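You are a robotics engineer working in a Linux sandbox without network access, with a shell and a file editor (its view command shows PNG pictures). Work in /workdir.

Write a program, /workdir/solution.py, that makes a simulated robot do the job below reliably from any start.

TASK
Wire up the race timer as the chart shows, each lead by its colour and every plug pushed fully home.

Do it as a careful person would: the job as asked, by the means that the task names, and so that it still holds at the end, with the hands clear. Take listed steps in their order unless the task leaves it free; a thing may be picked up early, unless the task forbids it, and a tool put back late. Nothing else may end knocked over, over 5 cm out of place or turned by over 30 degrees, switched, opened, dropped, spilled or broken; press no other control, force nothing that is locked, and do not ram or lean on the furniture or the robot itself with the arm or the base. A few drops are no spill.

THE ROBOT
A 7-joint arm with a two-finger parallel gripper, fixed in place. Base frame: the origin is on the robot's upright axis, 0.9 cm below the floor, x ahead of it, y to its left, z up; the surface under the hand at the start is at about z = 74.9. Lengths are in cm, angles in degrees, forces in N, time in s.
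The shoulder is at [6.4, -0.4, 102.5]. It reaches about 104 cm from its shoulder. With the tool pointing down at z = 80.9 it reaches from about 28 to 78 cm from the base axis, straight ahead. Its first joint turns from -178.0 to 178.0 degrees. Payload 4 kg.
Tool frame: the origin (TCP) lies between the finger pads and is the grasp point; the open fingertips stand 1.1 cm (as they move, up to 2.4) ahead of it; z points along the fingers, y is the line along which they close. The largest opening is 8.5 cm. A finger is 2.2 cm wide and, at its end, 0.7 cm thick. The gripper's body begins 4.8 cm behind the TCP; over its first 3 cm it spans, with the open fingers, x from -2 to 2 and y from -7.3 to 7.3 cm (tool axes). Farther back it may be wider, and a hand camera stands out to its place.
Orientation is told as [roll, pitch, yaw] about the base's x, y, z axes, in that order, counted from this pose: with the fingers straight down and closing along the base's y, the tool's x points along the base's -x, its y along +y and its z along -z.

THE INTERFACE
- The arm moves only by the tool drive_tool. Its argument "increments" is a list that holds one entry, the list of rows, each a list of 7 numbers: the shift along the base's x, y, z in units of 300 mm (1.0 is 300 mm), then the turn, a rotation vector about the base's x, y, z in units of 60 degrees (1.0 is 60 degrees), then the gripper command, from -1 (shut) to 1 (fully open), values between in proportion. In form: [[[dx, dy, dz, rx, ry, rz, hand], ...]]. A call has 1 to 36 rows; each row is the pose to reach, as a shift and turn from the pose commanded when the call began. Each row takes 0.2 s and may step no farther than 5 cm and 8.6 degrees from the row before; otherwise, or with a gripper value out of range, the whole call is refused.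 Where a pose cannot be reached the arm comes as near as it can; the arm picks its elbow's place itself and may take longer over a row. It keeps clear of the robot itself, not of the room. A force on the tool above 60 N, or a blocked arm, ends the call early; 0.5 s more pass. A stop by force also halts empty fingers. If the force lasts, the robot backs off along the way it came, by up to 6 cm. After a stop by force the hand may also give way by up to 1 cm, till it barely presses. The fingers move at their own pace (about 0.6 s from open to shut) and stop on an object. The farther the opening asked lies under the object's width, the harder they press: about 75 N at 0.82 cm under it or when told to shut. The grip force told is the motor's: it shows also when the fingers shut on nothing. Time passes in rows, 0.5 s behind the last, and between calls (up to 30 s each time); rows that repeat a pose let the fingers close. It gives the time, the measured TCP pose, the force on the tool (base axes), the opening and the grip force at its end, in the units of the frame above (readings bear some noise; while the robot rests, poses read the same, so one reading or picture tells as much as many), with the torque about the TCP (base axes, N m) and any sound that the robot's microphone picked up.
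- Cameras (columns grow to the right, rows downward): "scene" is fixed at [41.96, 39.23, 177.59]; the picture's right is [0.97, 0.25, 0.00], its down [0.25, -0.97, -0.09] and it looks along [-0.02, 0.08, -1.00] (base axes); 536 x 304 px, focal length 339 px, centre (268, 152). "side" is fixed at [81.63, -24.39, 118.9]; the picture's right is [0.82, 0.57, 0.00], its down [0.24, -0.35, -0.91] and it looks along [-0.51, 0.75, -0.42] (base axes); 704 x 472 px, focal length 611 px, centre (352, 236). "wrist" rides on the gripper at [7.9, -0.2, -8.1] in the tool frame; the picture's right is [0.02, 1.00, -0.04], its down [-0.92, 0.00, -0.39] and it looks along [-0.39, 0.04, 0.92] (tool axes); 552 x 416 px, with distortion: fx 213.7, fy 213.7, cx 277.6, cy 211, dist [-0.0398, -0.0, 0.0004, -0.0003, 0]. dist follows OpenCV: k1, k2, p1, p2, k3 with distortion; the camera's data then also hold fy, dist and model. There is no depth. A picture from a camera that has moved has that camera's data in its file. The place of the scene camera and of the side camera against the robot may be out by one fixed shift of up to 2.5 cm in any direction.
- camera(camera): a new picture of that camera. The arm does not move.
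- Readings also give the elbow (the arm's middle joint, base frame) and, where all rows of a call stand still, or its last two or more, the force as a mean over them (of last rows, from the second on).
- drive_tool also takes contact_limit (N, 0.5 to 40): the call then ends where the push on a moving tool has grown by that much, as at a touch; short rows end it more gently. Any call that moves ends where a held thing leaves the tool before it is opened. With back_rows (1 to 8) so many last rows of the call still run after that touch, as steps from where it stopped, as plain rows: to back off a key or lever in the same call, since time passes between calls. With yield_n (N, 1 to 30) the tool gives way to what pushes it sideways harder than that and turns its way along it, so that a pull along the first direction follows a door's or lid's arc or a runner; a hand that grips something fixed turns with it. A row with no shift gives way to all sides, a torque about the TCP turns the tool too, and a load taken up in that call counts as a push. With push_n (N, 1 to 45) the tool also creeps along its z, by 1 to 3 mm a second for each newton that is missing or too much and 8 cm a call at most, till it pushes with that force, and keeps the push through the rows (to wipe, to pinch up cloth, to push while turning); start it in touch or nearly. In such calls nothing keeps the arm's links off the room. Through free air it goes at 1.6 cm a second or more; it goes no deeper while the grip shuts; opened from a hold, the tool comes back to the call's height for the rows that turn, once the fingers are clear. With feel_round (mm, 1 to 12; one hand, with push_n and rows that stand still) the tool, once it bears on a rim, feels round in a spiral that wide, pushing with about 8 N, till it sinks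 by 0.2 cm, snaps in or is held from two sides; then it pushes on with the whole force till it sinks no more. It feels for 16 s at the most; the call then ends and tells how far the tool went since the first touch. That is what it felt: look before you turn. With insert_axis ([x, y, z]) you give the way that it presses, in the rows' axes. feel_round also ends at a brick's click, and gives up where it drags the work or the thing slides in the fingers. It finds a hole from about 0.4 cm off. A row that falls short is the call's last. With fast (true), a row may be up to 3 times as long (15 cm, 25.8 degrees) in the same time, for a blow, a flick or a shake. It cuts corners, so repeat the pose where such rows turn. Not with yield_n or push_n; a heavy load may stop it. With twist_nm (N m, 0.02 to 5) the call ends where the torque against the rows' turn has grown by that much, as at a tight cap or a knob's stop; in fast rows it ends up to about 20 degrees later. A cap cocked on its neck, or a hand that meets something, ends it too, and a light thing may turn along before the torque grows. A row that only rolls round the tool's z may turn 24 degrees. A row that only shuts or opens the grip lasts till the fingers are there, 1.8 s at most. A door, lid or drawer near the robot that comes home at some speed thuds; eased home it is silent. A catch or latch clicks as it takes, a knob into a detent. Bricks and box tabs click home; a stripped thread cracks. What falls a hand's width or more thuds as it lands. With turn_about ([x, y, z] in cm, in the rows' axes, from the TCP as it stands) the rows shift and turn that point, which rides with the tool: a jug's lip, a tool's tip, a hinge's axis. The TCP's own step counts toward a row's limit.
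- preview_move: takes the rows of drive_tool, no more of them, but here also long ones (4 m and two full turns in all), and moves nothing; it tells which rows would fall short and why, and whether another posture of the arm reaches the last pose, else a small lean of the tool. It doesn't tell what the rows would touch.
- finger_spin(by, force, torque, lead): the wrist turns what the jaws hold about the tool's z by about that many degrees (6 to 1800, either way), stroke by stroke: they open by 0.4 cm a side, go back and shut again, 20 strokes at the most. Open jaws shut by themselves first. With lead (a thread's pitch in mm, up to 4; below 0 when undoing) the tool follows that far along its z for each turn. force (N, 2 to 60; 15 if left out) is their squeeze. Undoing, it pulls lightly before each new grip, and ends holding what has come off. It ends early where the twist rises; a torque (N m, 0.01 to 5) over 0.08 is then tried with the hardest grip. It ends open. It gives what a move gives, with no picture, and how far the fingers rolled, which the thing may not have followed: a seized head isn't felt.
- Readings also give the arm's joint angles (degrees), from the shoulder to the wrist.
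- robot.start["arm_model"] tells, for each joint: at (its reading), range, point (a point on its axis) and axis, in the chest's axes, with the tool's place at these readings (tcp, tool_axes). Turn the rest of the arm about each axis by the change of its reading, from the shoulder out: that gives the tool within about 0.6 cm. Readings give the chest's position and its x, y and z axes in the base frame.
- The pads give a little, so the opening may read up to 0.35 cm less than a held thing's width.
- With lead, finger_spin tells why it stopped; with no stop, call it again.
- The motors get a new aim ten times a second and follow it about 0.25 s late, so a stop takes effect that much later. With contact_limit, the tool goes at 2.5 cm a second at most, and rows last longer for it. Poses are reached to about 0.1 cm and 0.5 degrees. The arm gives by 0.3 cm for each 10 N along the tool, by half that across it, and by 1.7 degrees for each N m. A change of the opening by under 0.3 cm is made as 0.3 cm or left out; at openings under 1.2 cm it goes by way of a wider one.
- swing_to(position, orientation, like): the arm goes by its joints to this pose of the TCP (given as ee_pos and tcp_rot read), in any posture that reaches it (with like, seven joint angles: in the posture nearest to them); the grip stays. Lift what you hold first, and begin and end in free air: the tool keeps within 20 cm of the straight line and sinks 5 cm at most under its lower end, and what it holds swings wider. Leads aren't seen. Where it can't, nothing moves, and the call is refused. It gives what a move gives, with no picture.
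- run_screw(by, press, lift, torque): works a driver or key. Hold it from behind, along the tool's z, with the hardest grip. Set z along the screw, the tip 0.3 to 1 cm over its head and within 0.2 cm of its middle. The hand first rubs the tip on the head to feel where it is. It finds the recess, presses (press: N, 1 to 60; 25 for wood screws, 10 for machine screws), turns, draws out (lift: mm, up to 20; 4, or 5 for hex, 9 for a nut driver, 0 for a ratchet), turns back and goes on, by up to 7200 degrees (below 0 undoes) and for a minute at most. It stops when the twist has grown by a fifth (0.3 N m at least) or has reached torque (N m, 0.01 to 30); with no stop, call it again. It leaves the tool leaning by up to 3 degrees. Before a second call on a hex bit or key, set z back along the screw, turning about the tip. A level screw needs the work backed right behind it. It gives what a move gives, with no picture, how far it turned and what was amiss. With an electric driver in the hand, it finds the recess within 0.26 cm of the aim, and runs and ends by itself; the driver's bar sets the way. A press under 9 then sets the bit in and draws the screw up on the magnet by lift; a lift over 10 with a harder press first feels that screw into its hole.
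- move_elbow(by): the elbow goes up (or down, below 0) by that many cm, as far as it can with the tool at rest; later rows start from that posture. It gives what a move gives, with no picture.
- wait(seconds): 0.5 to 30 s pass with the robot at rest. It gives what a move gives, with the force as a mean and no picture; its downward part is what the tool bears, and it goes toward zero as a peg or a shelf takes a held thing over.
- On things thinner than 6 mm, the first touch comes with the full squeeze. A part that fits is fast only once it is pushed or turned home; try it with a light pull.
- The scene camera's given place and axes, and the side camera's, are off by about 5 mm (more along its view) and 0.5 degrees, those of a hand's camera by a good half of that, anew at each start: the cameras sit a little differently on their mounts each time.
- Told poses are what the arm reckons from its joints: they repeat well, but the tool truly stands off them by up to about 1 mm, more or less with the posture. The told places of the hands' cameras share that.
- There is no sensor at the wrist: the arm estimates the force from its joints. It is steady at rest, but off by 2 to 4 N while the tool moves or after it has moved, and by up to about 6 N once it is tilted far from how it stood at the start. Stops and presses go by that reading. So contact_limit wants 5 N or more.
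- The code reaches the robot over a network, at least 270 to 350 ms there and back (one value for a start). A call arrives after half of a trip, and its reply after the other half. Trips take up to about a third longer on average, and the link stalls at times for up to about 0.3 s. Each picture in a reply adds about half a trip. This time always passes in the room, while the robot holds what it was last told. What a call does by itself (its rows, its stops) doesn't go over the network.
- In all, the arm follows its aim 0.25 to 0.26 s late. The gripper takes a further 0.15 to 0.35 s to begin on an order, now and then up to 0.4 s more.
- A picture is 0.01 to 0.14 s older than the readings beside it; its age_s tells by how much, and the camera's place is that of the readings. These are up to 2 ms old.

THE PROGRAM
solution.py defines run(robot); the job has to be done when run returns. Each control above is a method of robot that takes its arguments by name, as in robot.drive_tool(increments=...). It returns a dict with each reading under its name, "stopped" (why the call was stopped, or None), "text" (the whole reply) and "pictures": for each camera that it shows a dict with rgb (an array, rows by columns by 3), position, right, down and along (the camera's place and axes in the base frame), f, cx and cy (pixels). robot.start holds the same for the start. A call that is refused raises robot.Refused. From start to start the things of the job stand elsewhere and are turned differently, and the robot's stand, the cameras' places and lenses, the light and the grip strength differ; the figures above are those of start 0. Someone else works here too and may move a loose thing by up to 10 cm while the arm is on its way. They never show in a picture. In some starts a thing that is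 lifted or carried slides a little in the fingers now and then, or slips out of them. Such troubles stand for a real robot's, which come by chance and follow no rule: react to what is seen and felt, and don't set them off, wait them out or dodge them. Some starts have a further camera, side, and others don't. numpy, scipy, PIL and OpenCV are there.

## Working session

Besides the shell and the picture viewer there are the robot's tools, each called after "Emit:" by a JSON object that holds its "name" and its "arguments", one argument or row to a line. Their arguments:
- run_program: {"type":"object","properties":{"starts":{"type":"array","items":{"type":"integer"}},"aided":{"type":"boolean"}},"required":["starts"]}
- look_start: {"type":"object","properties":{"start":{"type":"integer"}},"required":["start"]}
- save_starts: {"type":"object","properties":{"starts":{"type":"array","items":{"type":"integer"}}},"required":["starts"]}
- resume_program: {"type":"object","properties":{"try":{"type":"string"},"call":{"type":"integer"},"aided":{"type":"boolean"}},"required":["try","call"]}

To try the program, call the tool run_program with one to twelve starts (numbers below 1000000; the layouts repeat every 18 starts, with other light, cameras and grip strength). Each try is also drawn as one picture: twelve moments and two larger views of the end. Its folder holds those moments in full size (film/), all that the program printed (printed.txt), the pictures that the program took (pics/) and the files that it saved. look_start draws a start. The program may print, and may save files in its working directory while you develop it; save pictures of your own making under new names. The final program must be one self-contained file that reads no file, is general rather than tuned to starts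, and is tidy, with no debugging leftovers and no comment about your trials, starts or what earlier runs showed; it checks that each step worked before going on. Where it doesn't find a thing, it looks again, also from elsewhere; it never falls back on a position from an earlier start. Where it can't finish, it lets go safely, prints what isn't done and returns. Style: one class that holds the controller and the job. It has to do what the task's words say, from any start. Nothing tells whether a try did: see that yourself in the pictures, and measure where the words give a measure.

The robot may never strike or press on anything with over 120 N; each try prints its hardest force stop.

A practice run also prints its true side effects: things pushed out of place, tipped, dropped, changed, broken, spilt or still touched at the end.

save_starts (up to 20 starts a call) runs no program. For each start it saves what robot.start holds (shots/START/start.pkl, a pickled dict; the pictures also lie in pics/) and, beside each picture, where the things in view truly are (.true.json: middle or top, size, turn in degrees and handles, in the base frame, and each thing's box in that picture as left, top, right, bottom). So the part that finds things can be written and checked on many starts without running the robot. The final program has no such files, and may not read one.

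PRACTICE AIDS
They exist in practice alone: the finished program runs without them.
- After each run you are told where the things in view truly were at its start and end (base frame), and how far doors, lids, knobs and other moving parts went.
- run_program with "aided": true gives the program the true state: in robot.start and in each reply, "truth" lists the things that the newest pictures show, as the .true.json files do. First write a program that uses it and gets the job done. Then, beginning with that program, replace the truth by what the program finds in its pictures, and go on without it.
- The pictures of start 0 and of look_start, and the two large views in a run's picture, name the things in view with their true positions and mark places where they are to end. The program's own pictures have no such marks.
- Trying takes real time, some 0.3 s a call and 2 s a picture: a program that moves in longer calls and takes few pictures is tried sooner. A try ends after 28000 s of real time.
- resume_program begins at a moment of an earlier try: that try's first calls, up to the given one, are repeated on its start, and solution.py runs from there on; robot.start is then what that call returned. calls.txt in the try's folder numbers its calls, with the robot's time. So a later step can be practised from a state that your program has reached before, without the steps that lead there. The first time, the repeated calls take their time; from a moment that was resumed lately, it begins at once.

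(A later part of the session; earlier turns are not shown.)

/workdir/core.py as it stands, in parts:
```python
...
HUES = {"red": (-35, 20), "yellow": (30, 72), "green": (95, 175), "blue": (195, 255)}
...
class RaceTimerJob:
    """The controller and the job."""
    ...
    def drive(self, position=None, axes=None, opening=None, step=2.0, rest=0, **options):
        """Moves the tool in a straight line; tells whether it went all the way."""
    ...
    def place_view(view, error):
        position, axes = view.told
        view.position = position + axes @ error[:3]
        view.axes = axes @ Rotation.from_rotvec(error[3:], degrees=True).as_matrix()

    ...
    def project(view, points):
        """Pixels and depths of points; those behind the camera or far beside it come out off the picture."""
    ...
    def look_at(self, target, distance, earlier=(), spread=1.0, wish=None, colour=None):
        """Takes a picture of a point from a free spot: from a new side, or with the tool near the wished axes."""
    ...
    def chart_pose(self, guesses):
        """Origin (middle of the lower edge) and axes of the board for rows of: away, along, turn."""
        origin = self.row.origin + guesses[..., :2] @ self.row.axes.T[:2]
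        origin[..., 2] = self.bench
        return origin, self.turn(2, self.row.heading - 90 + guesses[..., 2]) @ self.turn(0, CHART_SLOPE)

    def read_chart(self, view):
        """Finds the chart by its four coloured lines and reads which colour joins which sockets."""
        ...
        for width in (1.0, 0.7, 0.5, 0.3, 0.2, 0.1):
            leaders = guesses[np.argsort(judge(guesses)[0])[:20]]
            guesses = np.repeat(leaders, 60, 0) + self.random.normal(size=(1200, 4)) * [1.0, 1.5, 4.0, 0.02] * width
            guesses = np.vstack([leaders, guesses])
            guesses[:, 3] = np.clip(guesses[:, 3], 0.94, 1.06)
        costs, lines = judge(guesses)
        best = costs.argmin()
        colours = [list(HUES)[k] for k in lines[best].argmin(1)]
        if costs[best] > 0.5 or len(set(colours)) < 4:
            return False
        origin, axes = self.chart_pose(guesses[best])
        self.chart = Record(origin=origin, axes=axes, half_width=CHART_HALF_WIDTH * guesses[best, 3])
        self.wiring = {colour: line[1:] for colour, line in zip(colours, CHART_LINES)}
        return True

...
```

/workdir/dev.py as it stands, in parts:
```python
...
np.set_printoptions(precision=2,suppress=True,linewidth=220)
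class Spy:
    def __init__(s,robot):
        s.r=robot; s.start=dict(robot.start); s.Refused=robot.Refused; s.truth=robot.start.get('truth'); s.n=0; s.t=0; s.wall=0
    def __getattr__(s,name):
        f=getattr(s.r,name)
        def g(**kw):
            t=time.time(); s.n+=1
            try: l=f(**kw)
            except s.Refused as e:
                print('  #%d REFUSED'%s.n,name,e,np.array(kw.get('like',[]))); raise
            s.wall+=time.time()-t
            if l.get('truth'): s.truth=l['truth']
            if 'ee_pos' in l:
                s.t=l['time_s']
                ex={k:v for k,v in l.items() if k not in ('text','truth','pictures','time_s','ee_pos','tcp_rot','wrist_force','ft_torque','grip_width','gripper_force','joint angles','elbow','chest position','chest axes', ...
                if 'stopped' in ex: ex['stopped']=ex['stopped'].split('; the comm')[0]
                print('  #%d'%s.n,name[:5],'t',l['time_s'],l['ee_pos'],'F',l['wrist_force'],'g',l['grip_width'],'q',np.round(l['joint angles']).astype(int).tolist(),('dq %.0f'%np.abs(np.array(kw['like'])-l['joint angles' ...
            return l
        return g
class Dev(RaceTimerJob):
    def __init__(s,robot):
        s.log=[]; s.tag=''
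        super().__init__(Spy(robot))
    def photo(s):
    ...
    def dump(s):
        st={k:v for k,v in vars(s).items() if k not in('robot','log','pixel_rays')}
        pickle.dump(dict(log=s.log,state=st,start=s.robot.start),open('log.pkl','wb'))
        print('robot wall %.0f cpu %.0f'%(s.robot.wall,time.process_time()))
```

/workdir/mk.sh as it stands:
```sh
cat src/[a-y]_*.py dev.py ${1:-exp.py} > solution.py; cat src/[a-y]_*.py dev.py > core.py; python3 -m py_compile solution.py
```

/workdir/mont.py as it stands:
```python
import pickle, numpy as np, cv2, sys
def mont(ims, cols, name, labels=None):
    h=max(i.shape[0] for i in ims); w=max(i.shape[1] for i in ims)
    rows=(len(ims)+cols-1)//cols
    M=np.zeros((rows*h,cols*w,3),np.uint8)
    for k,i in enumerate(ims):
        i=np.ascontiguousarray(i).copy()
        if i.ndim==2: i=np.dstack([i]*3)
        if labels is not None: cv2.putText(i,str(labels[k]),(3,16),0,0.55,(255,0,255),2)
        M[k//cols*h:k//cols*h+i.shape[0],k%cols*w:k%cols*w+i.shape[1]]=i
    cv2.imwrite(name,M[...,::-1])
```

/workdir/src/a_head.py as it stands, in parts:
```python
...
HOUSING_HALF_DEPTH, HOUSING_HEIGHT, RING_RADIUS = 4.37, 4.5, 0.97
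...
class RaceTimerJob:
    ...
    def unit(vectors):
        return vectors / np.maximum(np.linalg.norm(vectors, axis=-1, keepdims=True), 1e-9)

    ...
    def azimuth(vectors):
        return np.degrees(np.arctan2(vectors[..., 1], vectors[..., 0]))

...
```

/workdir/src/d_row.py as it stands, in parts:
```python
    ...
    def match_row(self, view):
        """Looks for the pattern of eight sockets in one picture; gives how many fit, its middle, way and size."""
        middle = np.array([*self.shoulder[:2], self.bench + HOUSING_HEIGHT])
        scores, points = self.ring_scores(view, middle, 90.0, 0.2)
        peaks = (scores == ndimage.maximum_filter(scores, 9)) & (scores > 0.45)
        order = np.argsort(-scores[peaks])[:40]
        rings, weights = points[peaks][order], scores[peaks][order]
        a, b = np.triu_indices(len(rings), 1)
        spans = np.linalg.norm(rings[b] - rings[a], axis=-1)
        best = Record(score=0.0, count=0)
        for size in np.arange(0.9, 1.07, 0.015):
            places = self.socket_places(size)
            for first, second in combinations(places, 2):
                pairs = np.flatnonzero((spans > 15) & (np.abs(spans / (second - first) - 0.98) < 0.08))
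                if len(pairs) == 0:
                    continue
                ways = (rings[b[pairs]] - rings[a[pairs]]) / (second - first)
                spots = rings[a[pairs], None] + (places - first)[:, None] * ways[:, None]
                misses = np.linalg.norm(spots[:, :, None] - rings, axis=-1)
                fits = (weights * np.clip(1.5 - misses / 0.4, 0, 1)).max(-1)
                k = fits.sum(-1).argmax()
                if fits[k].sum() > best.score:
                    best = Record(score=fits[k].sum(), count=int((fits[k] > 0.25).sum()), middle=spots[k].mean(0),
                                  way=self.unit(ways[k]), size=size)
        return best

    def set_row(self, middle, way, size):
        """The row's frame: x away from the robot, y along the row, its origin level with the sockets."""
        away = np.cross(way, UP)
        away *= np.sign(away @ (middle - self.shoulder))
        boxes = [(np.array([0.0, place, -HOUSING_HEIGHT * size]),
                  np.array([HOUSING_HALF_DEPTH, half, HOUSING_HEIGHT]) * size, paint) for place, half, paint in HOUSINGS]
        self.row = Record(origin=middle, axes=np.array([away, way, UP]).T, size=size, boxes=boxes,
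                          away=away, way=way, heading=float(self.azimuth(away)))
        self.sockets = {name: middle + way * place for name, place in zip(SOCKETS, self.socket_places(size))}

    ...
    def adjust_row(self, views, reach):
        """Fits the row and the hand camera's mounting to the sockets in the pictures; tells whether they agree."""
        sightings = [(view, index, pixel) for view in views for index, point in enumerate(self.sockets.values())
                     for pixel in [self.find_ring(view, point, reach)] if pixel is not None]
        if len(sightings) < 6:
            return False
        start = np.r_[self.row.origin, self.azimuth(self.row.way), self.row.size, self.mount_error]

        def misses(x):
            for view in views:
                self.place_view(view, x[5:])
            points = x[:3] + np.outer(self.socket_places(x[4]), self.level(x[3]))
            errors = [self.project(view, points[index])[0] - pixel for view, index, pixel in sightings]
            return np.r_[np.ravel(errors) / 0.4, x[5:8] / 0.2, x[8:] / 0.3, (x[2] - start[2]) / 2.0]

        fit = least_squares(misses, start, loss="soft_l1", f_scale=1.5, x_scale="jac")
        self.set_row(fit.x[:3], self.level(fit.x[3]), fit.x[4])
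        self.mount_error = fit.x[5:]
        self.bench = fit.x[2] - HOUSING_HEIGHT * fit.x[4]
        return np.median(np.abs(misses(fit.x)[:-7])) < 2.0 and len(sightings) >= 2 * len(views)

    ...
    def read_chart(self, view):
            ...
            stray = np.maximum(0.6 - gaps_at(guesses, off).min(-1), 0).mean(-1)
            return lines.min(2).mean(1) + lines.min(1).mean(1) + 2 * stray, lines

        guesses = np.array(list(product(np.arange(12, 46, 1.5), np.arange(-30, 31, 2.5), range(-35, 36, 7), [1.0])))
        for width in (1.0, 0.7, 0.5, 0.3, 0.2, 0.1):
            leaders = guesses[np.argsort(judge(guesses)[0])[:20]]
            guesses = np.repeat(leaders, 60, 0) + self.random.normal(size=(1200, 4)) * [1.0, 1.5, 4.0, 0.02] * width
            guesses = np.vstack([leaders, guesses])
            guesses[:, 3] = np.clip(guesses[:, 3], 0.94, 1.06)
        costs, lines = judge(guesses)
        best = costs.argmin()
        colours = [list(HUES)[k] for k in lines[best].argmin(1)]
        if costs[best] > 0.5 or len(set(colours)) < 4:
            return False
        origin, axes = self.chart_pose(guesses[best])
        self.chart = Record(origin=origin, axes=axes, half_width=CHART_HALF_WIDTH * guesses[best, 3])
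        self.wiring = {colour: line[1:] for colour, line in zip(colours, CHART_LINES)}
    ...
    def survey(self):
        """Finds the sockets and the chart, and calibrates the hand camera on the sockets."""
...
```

Emit:
{"name": "run_program", "arguments": {
  "starts": [0,7],
  "aided": true
}}

```text
start 0: the program ran to its end; ended at 89 s after 39 calls; force stops 0; side effects: none; picture: runs/006_start0/film.png
truly, at the start (base frame, cm): yellow timer lead middle [41.4, 62.5, 75.4]; yellow plug middle [33.5, 61.2, 75.7], turned -32.0 degrees; yellow plug middle [42.6, 54.3, 75.7], turned -38.0 degrees; green timer lead middle [33.8, 68.5, 75.2]; green plug middle [17.8, 66.8, 75.7], turned -24.0 degrees; green plug middle [38.0, 55.9, 75.7], turned -70.0 degrees; red timer lead middle [63.4, 40.7, 75.4]; red plug middle [68.0, 24.0, 75.7], turned -41.0 degrees; red plug middle [46.3, 45.2, 75.7], turned -46.0 degrees; blue timer lead middle [58.9, 39.5, 75.3]; blue plug middle [62.5, 35.3, 75.7], turned -13.0 degrees; blue plug middle [55.4, 30.9, 75.7], turned -1.0 degrees
truly, at the end (base frame, cm): yellow timer lead middle [41.4, 62.5, 75.4]; yellow plug middle [33.5, 61.2, 75.7], turned -32.0 degrees; yellow plug middle [42.6, 54.3, 75.7], turned -38.0 degrees; green timer lead middle [33.8, 68.5, 75.2]; green plug middle [17.8, 66.8, 75.7], turned -24.0 degrees; green plug middle [38.0, 55.9, 75.7], turned -70.0 degrees; red timer lead middle [63.4, 40.7, 75.4]; red plug middle [68.0, 24.0, 75.7], turned -41.0 degrees; red plug middle [46.3, 45.2, 75.7], turned -46.0 degrees; blue timer lead middle [58.9, 39.5, 75.3]; blue plug middle [62.5, 35.3, 75.7], turned -13.0 degrees; blue plug middle [55.4, 30.9, 75.7], turned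 -1.0 degrees; wiring chart middle [58.1, 73.4, 89.2], turned -42.0 degrees
46.82, 98.2] F [-2.1, -0.7, 0.6] g 3.04 q [56, 21, -2, 99, -1, 36, 31] dq 2  
  #8 swing t 24.1 [27.47, 51.91, 91.03] F [2.1, -1.4, 0.5] g 3.04 q [63, 45, 0, 65, -8, 77, 67] dq 1  
  #9 photo 2
  #10 swing t 27.6 [21.0, 49.74, 91.11] F [0.0, -1.3, 1.0] g 3.04 q [67, 29, -1, 96, -12, 44, 32] dq 1  
  #11 swing t 30.5 [17.07, 41.79, 91.76] F [-1.3, -1.9, -1.6] g 3.04 q [74, 12, 1, 129, -17, 12, -1] dq 1  
  #12 photo 3
  #13 swing t 36.0 [17.5, 46.37, 93.07] F [-0.9, -1.4, -0.7] g 3.04 q [78, 26, 1, 95, 2, 55, -76] dq 1  
  #14 photo 4
  #15 swing t 39.4 [46.86, 32.04, 95.88] F [0.6, -1.0, -1.2] g 3.04 q [41, 35, 0, 75, 4, 74, -64] dq 0  
  #16 photo 5
  #17 swing t 43.5 [56.3, 16.99, 90.64] F [-1.2, -0.3, -2.4] g 3.04 q [28, 26, 2, 107, 29, 29, -41] dq 2  
  #18 swing t 46.7 [44.99, 16.3, 87.86] F [-0.2, -1.9, -1.6] g 3.04 q [12, 18, -1, 138, 56, -15, -20] dq 1  
  #19 photo 6
  #20 swing t 51.0 [53.01, 15.03, 89.56] F [-1.7, -1.4, -0.2] g 3.04 q [23, 23, -1, 116, 28, 21, 27] dq 0  
  #21 swing t 54.4 [45.61, 27.1, 92.96] F [-0.8, -1.0, 0.8] g 3.04 q [34, 28, 0, 93, 0, 57, 74] dq 1  
  #22 photo 7
  #23 swing t 57.8 [58.31, 24.24, 92.09] F [-3.3, -0.3, -0.1] g 3.04 q [21, 32, 1, 91, -11, 41, 59] dq 1  
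  #24 photo 8
  #25 swing t 61.9 [50.35, 42.47, 95.38] F [-1.1, -0.2, -2.0] g 3.04 q [54, 52, 1, 46, 20, 90, 9] dq 1  
  #26 photo 9
  #27 swing t 64.8 [56.95, 34.84, 93.9] F [-0.1, -0.2, 0.3] g 3.04 q [43, 51, 2, 49, 15, 85, -18] dq 2  
  #28 photo 10
  #29 swing t 68.2 [62.28, 26.19, 91.72] F [-0.6, -0.4, 0.4] g 3.04 q [15, 53, -1, 50, -18, 84, 11] dq 1  
  #30 photo 11
  #31 swing t 72.3 [32.37, 61.45, 94.36] F [-0.2, 0.3, -0.4] g 3.04 q [67, 52, -1, 43, 1, 80, 61] dq 1  
  #32 photo 12
  #33 swing t 76.0 [37.29, 51.7, 85.74] F [0.4, -1.5, 1.3] g 3.04 q [37, 56, -4, 69, -42, 70, 94] dq 4  
  #34 photo 13
  #35 swing t 80.3 [43.73, 46.18, 84.95] F [-1.2, -1.7, -0.1] g 3.04 q [49, 37, -1, 100, -4, 18, 40] dq 2  
  #36 swing t 84.0 [22.06, 49.6, 85.37] F [-0.3, -1.8, 0.5] g 3.04 q [58, 34, -3, 132, 35, -34, -14] dq 3  
  #37 photo 14
  #38 swing t 88.5 [21.34, 56.24, 92.44] F [-1.4, -1.2, 0.5] g 3.04 q [70, 28, -1, 101, -19, 24, -24] dq 1  
  #39 photo 15
SURVEY True [34.38 40.5  79.07] 47.14890013532409 0.9999571769170424 bench 74.56947901726234 [ 0.02 -0.16  0.34  0.01 -0.06  0.14] {'yellow': ('SUPPLY', 'A'), 'green': ('START', 'B'), 'red': ('GOAL', 'C'), 'blue': ('DISPLAY', 'D')} [51.44 66.06 74.9 ] 22.304288936124845 -41.6677445310271
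robot wall 71 cpu 3

start 7: the program crashed; ended at 91 s after 37 calls; force stops 0; side effects: none; picture: runs/006_start7/film.png
truly, at the start (base frame, cm): yellow timer lead middle [56.4, 52.7, 73.7]; yellow plug middle [49.6, 51.3, 74.1], turned -21.0 degrees; yellow plug middle [57.8, 43.9, 74.1], turned -25.0 degrees; green timer lead middle [60.2, 54.7, 73.6]; green plug middle [44.1, 59.6, 74.1], turned -67.0 degrees; green plug middle [60.5, 39.3, 74.1], turned -47.0 degrees; red timer lead middle [78.6, 18.4, 73.6]; red plug middle [83.7, 3.3, 74.1], turned -65.0 degrees; red plug middle [64.0, 20.8, 74.1], turned -9.0 degrees; blue timer lead middle [76.4, 15.1, 73.7]; blue plug middle [70.0, 9.8, 74.1], turned -74.0 degrees; blue plug middle [70.4, 17.0, 74.1], turned -70.0 degrees
truly, at the end (base frame, cm): yellow timer lead middle [56.4, 52.7, 73.7]; yellow plug middle [49.6, 51.3, 74.1], turned -21.0 degrees; yellow plug middle [57.8, 43.9, 74.1], turned -25.0 degrees; green timer lead middle [60.2, 54.7, 73.6]; green plug middle [44.1, 59.6, 74.1], turned -67.0 degrees; green plug middle [60.5, 39.3, 74.1], turned -47.0 degrees; red timer lead middle [78.6, 18.4, 73.6]; red plug middle [83.7, 3.3, 74.1], turned -65.0 degrees; red plug middle [64.0, 20.8, 74.1], turned -9.0 degrees; blue timer lead middle [76.4, 15.1, 73.7]; blue plug middle [70.0, 9.8, 74.1], turned -74.0 degrees; blue plug middle [70.4, 17.0, 74.1], turned -70.0 degrees
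4, 106] dq 0  
  #12 photo 3
  #13 swing t 42.9 [47.07, 17.27, 106.78] F [-0.2, -0.6, -1.0] g 2.99 q [1, 2, -7, 111, -31, 45, 53] dq 7  
  #14 swing t 46.5 [45.79, 24.99, 114.89] F [-0.4, 0.3, -1.1] g 2.99 q [29, -6, -2, 108, -1, 36, 1] dq 3  
  #15 photo 4
  #16 swing t 50.1 [66.49, 14.5, 93.4] F [-0.6, 1.1, 0.5] g 2.99 q [19, 39, 0, 74, 13, 55, -17] dq 1  
  #17 photo 5
  #18 swing t 53.1 [63.89, 25.69, 88.76] F [-0.6, -0.2, 0.1] g 2.99 q [36, 52, 1, 60, 26, 70, -34] dq 1  
  #19 photo 6
  #20 swing t 57.2 [69.2, 14.99, 83.84] F [-1.7, -0.4, -1.0] g 2.99 q [11, 62, -1, 43, -3, 80, 16] dq 1  
  #21 swing t 61.4 [76.2, 2.04, 86.64] F [-0.8, 1.2, 0.2] g 2.99 q [-13, 72, -3, 25, -31, 90, 65] dq 3  
  #22 photo 7
  #23 swing t 64.8 [73.17, 4.78, 88.52] F [0.9, 0.7, -0.2] g 2.99 q [-16, 56, -3, 63, -45, 65, 104] dq 2  
  #24 swing t 67.9 [62.28, 2.3, 86.5] F [0.5, 1.1, 0.0] g 2.99 q [-18, 39, -2, 102, -61, 40, 143] dq 2  
  #25 photo 8
  #26 swing t 71.0 [60.3, 28.52, 89.35] F [0.2, 0.3, -0.9] g 2.99 q [14, 46, -1, 73, -31, 61, 110] dq 0  
  #27 swing t 73.7 [52.08, 46.93, 93.92] F [-0.1, -0.7, -1.0] g 2.99 q [46, 52, 1, 43, -2, 82, 77] dq 1  
  #28 photo 9
  #29 swing t 77.2 [55.98, 35.61, 84.01] F [-1.2, 1.2, -0.8] g 2.99 q [15, 65, -3, 52, -39, 84, 115] dq 3  
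  #30 photo 10
  #31 swing t 80.0 [59.89, 43.58, 89.06] F [-1.1, -0.2, 0.1] g 2.99 q [29, 69, 2, 22, -27, 94, 93] dq 2  
  #32 photo 11
  #33 swing t 83.0 [58.27, 50.41, 89.55] F [-1.9, 1.6, 0.4] g 2.99 q [36, 56, 2, 49, -25, 64, 76] dq 1  
  #34 swing t 85.6 [53.76, 52.47, 91.23] F [0.9, 0.3, -2.4] g 2.99 q [45, 43, 4, 76, -26, 35, 63] dq 3  
  #35 swing t 88.1 [45.88, 48.96, 85.52] F [1.5, 1.0, 0.4] g 2.99 q [50, 38, 0, 104, -20, 4, 44] dq 1  
  #36 swing t 90.6 [37.04, 41.86, 84.54] F [1.0, 1.8, -0.7] g 2.99 q [58, 33, 0, 130, -18, -25, 28] dq 1  
  #37 photo 12
robot wall 72 cpu 2
Traceback (most recent call last):
  File "solution.py", line 665, in run
    print('SURVEY',ok,j.row.origin,j.row.heading,j.row.size,'bench',j.bench,j.mount_error,j.wiring,j.chart.origin,j.chart.half_width,j.azimuth(j.chart.axes[:,0]))
                                                                                                   ^^^^^^^^^^^^^^
AttributeError: 'NoneType' object has no attribute 'origin'
```

```bash
cd /workdir; cat > ld.py <<'E'
from core import *
from mont import mont
import sys,glob
def load(d):
    D=pickle.load(open(d+'/log.pkl','rb'))
    j=RaceTimerJob(Record(start=D['start'],Refused=Exception)); vars(j).update(D['state'])
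    V=[]
    for k,l in enumerate(D['log']):
        v=Record(**l['view']); v.tag=l['tag']; v.truth=l['truth']; v.n=l['n']; v.index=k; v.colours=None; j.place_view(v,j.mount_error); V.append(v)
    return j,V
if __name__=='__main__':
    j,V=load(sys.argv[1]); 
    if len(sys.argv)>2: V=eval('V[%s]'%sys.argv[2]) if ':' in sys.argv[2] else [V[int(k)] for k in sys.argv[2].split(',')]
    mont([v.rgb for v in V],3 if len(V)<=9 else 4,'v/a.png',['%d %s'%(v.index,v.tag) for v in V])
E
python3 ld.py runs/006_start7 0:6
```

```text
(no output)
```

View /workdir/v/a.png

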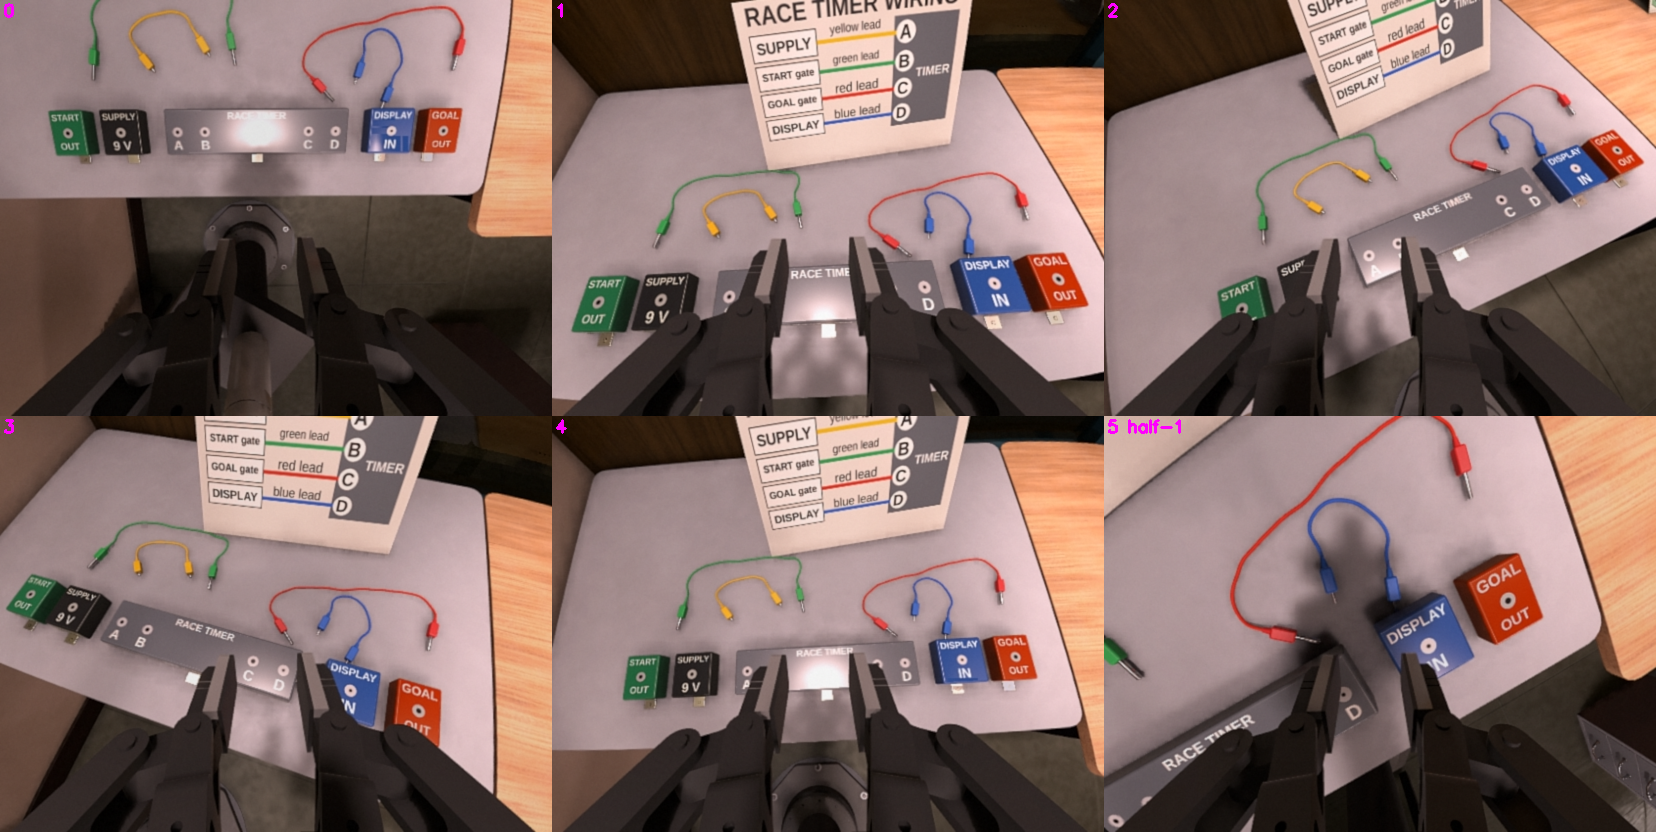

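```bash
cd /workdir && cat > t7.py <<'E'
from ld import *
import core,inspect,textwrap
src=textwrap.dedent(inspect.getsource(RaceTimerJob.read_chart)).replace("    if costs[best] > 0.5","    print(costs[best],guesses[best],lines[best]); o,a=self.chart_pose(guesses[best]); self.dbg=(masks,self.project(view,o+np.vstack([on,off])@a.T*guesses[best,3])[0])\n    if costs[best] > 0.5")
exec(src,core.__dict__); RaceTimerJob.read_chart=core.read_chart
ims=[]
for d in ('runs/006_start0','runs/006_start7'):
    j,V=load(d); print(j.read_chart(V[1]),j.bench,j.grey)
    m,px=j.dbg; im=cv2.resize(V[1].rgb,None,fx=2,fy=2)
    for p in px: cv2.circle(im,tuple((p*2+.5).astype(int).tolist()),1,(255,0,255),-1)
    M=np.zeros_like(V[1].rgb)
    for c,col in zip(HUES,[(255,0,0),(255,255,0),(0,255,0),(0,0,255)]): M[m[c]]=col
    ims+=[im[:500,150:1000],cv2.resize(M,None,fx=2,fy=2)[:500,150:1000]]
mont(ims,2,'v/a.png')
E
python3 t7.py
```

```text
0.0 [30.75  4.6   0.67  1.02] [[3. 0. 3. 3.]
 [3. 3. 0. 3.]
 [0. 3. 3. 3.]
 [3. 3. 3. 0.]]
True 74.56947901726234 [1.11 0.98 0.9 ]
0.5450838794404962 [26.06 -9.22  7.55  0.94] [[3.   0.4  3.   3.  ]
 [3.   3.   0.13 3.  ]
 [0.05 3.   3.   3.  ]
 [3.   3.   3.   0.51]]
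False 74.9 [1.1  0.95 0.96]
```

View /workdir/v/a.png

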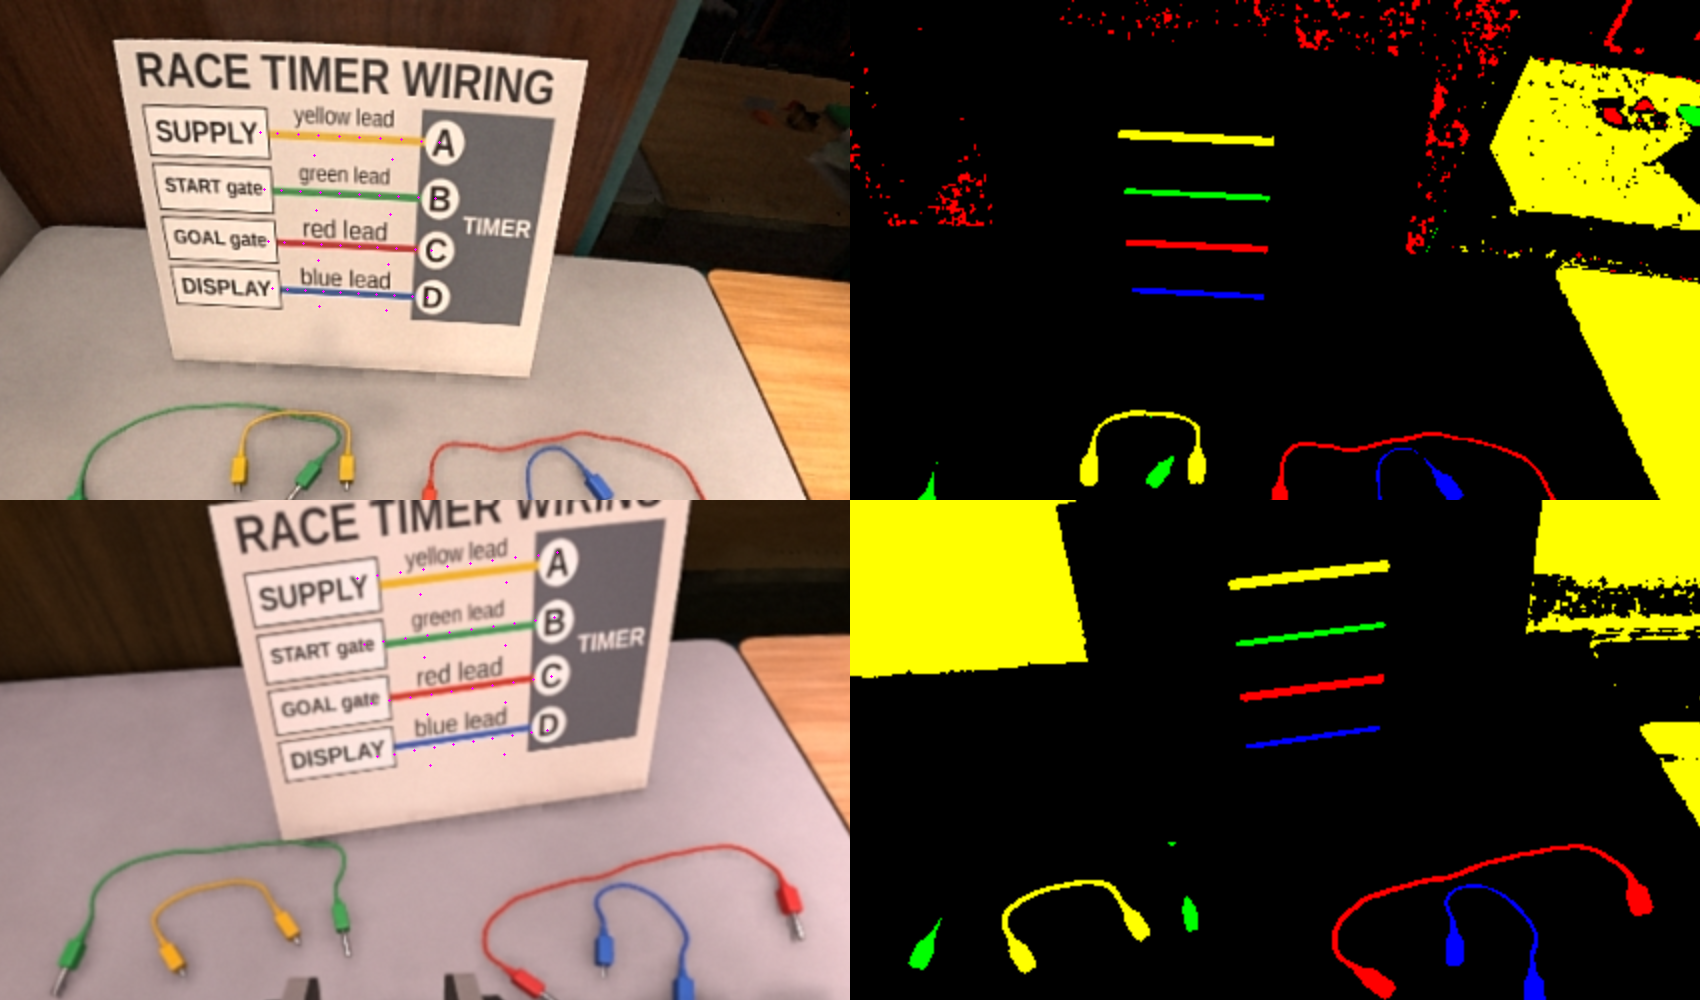

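```bash
cd /workdir && python3 - <<'E'
s=open('src/d_row.py').read()
s=s.replace('''                    best = Record(score=fits[k].sum(), count=int((fits[k] > 0.25).sum()), middle=spots[k].mean(0),
                                  way=self.unit(ways[k]), size=size)
''','''                    middle = view.position + (spots[k].mean(0) - view.position) / np.linalg.norm(ways[k])
                    best = Record(score=fits[k].sum(), count=int((fits[k] > 0.25).sum()), middle=middle,
                                  way=self.unit(ways[k]), size=size)
''')
s=s.replace("        self.bench = fit.x[2] - HOUSING_HEIGHT * fit.x[4]\n","")
s=s.replace("        self.sockets = {name: middle + way","        self.bench = middle[2] - HOUSING_HEIGHT * size\n        self.sockets = {name: middle + way")
s=s.replace("0.94, 1.06","0.9, 1.1")
open('src/d_row.py','w').write(s)
E
cat > exp.py <<'E'
def run(robot):
    j=Dev(robot)
    try:
        j.drive(opening=3.0)
        ok=j.survey()
        for side in (-1,1):
            j.tag='half%d'%side; V=[]
            T=j.row.origin+j.row.way*side*22+j.row.away*14; T[2]=j.bench
            for k in range(4): V.append(j.look_at(T,27,V,spread=0.4))
        truth=[t for l in j.log for t in l['truth'] if 'plug' in t['name']]
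        seen=[]
        for t in truth:
            c=np.array(t['centre'])
            if all(np.linalg.norm(c-s)>1 for s,_ in seen): seen.append((c,t['name']))
        rs=np.random.default_rng(int(abs(seen[0][0][0])*1000))
        for k in rs.permutation(len(seen))[:2]:
            c,n=seen[k]; j.tag='close%d %s'%(k,n.split()[0]); V=[]
            for k in range(3): V.append(j.look_at(c,15,V,spread=0.6,colour=n.split()[0]))
        print('SURVEY',ok,j.row.origin,j.row.heading,j.row.size,'bench',j.bench,j.mount_error,j.wiring,j.chart.origin,j.chart.half_width,j.azimuth(j.chart.axes[:,0]))
    finally: j.dump()
E
python3 - <<'E'
s=open('/workdir/dev.py').read()
s=s.replace("class Spy:","_print=print\n_logf=[]\ndef dprint(*a):\n    if not _logf: _logf.append(open('dev.txt','w'))\n    _print(*a,file=_logf[0],flush=True)\nclass Spy:")
s=s.replace("print('  #","dprint('  #")
s=s.replace("        s.log=[]; s.tag=''","        s.log=[]; s.tag=''\n        globals()['print']=lambda *a:(_print(*a),dprint(*a))")
open('/workdir/dev.py','w').write(s)
E
sh mk.sh
```

```text
(no output)
```

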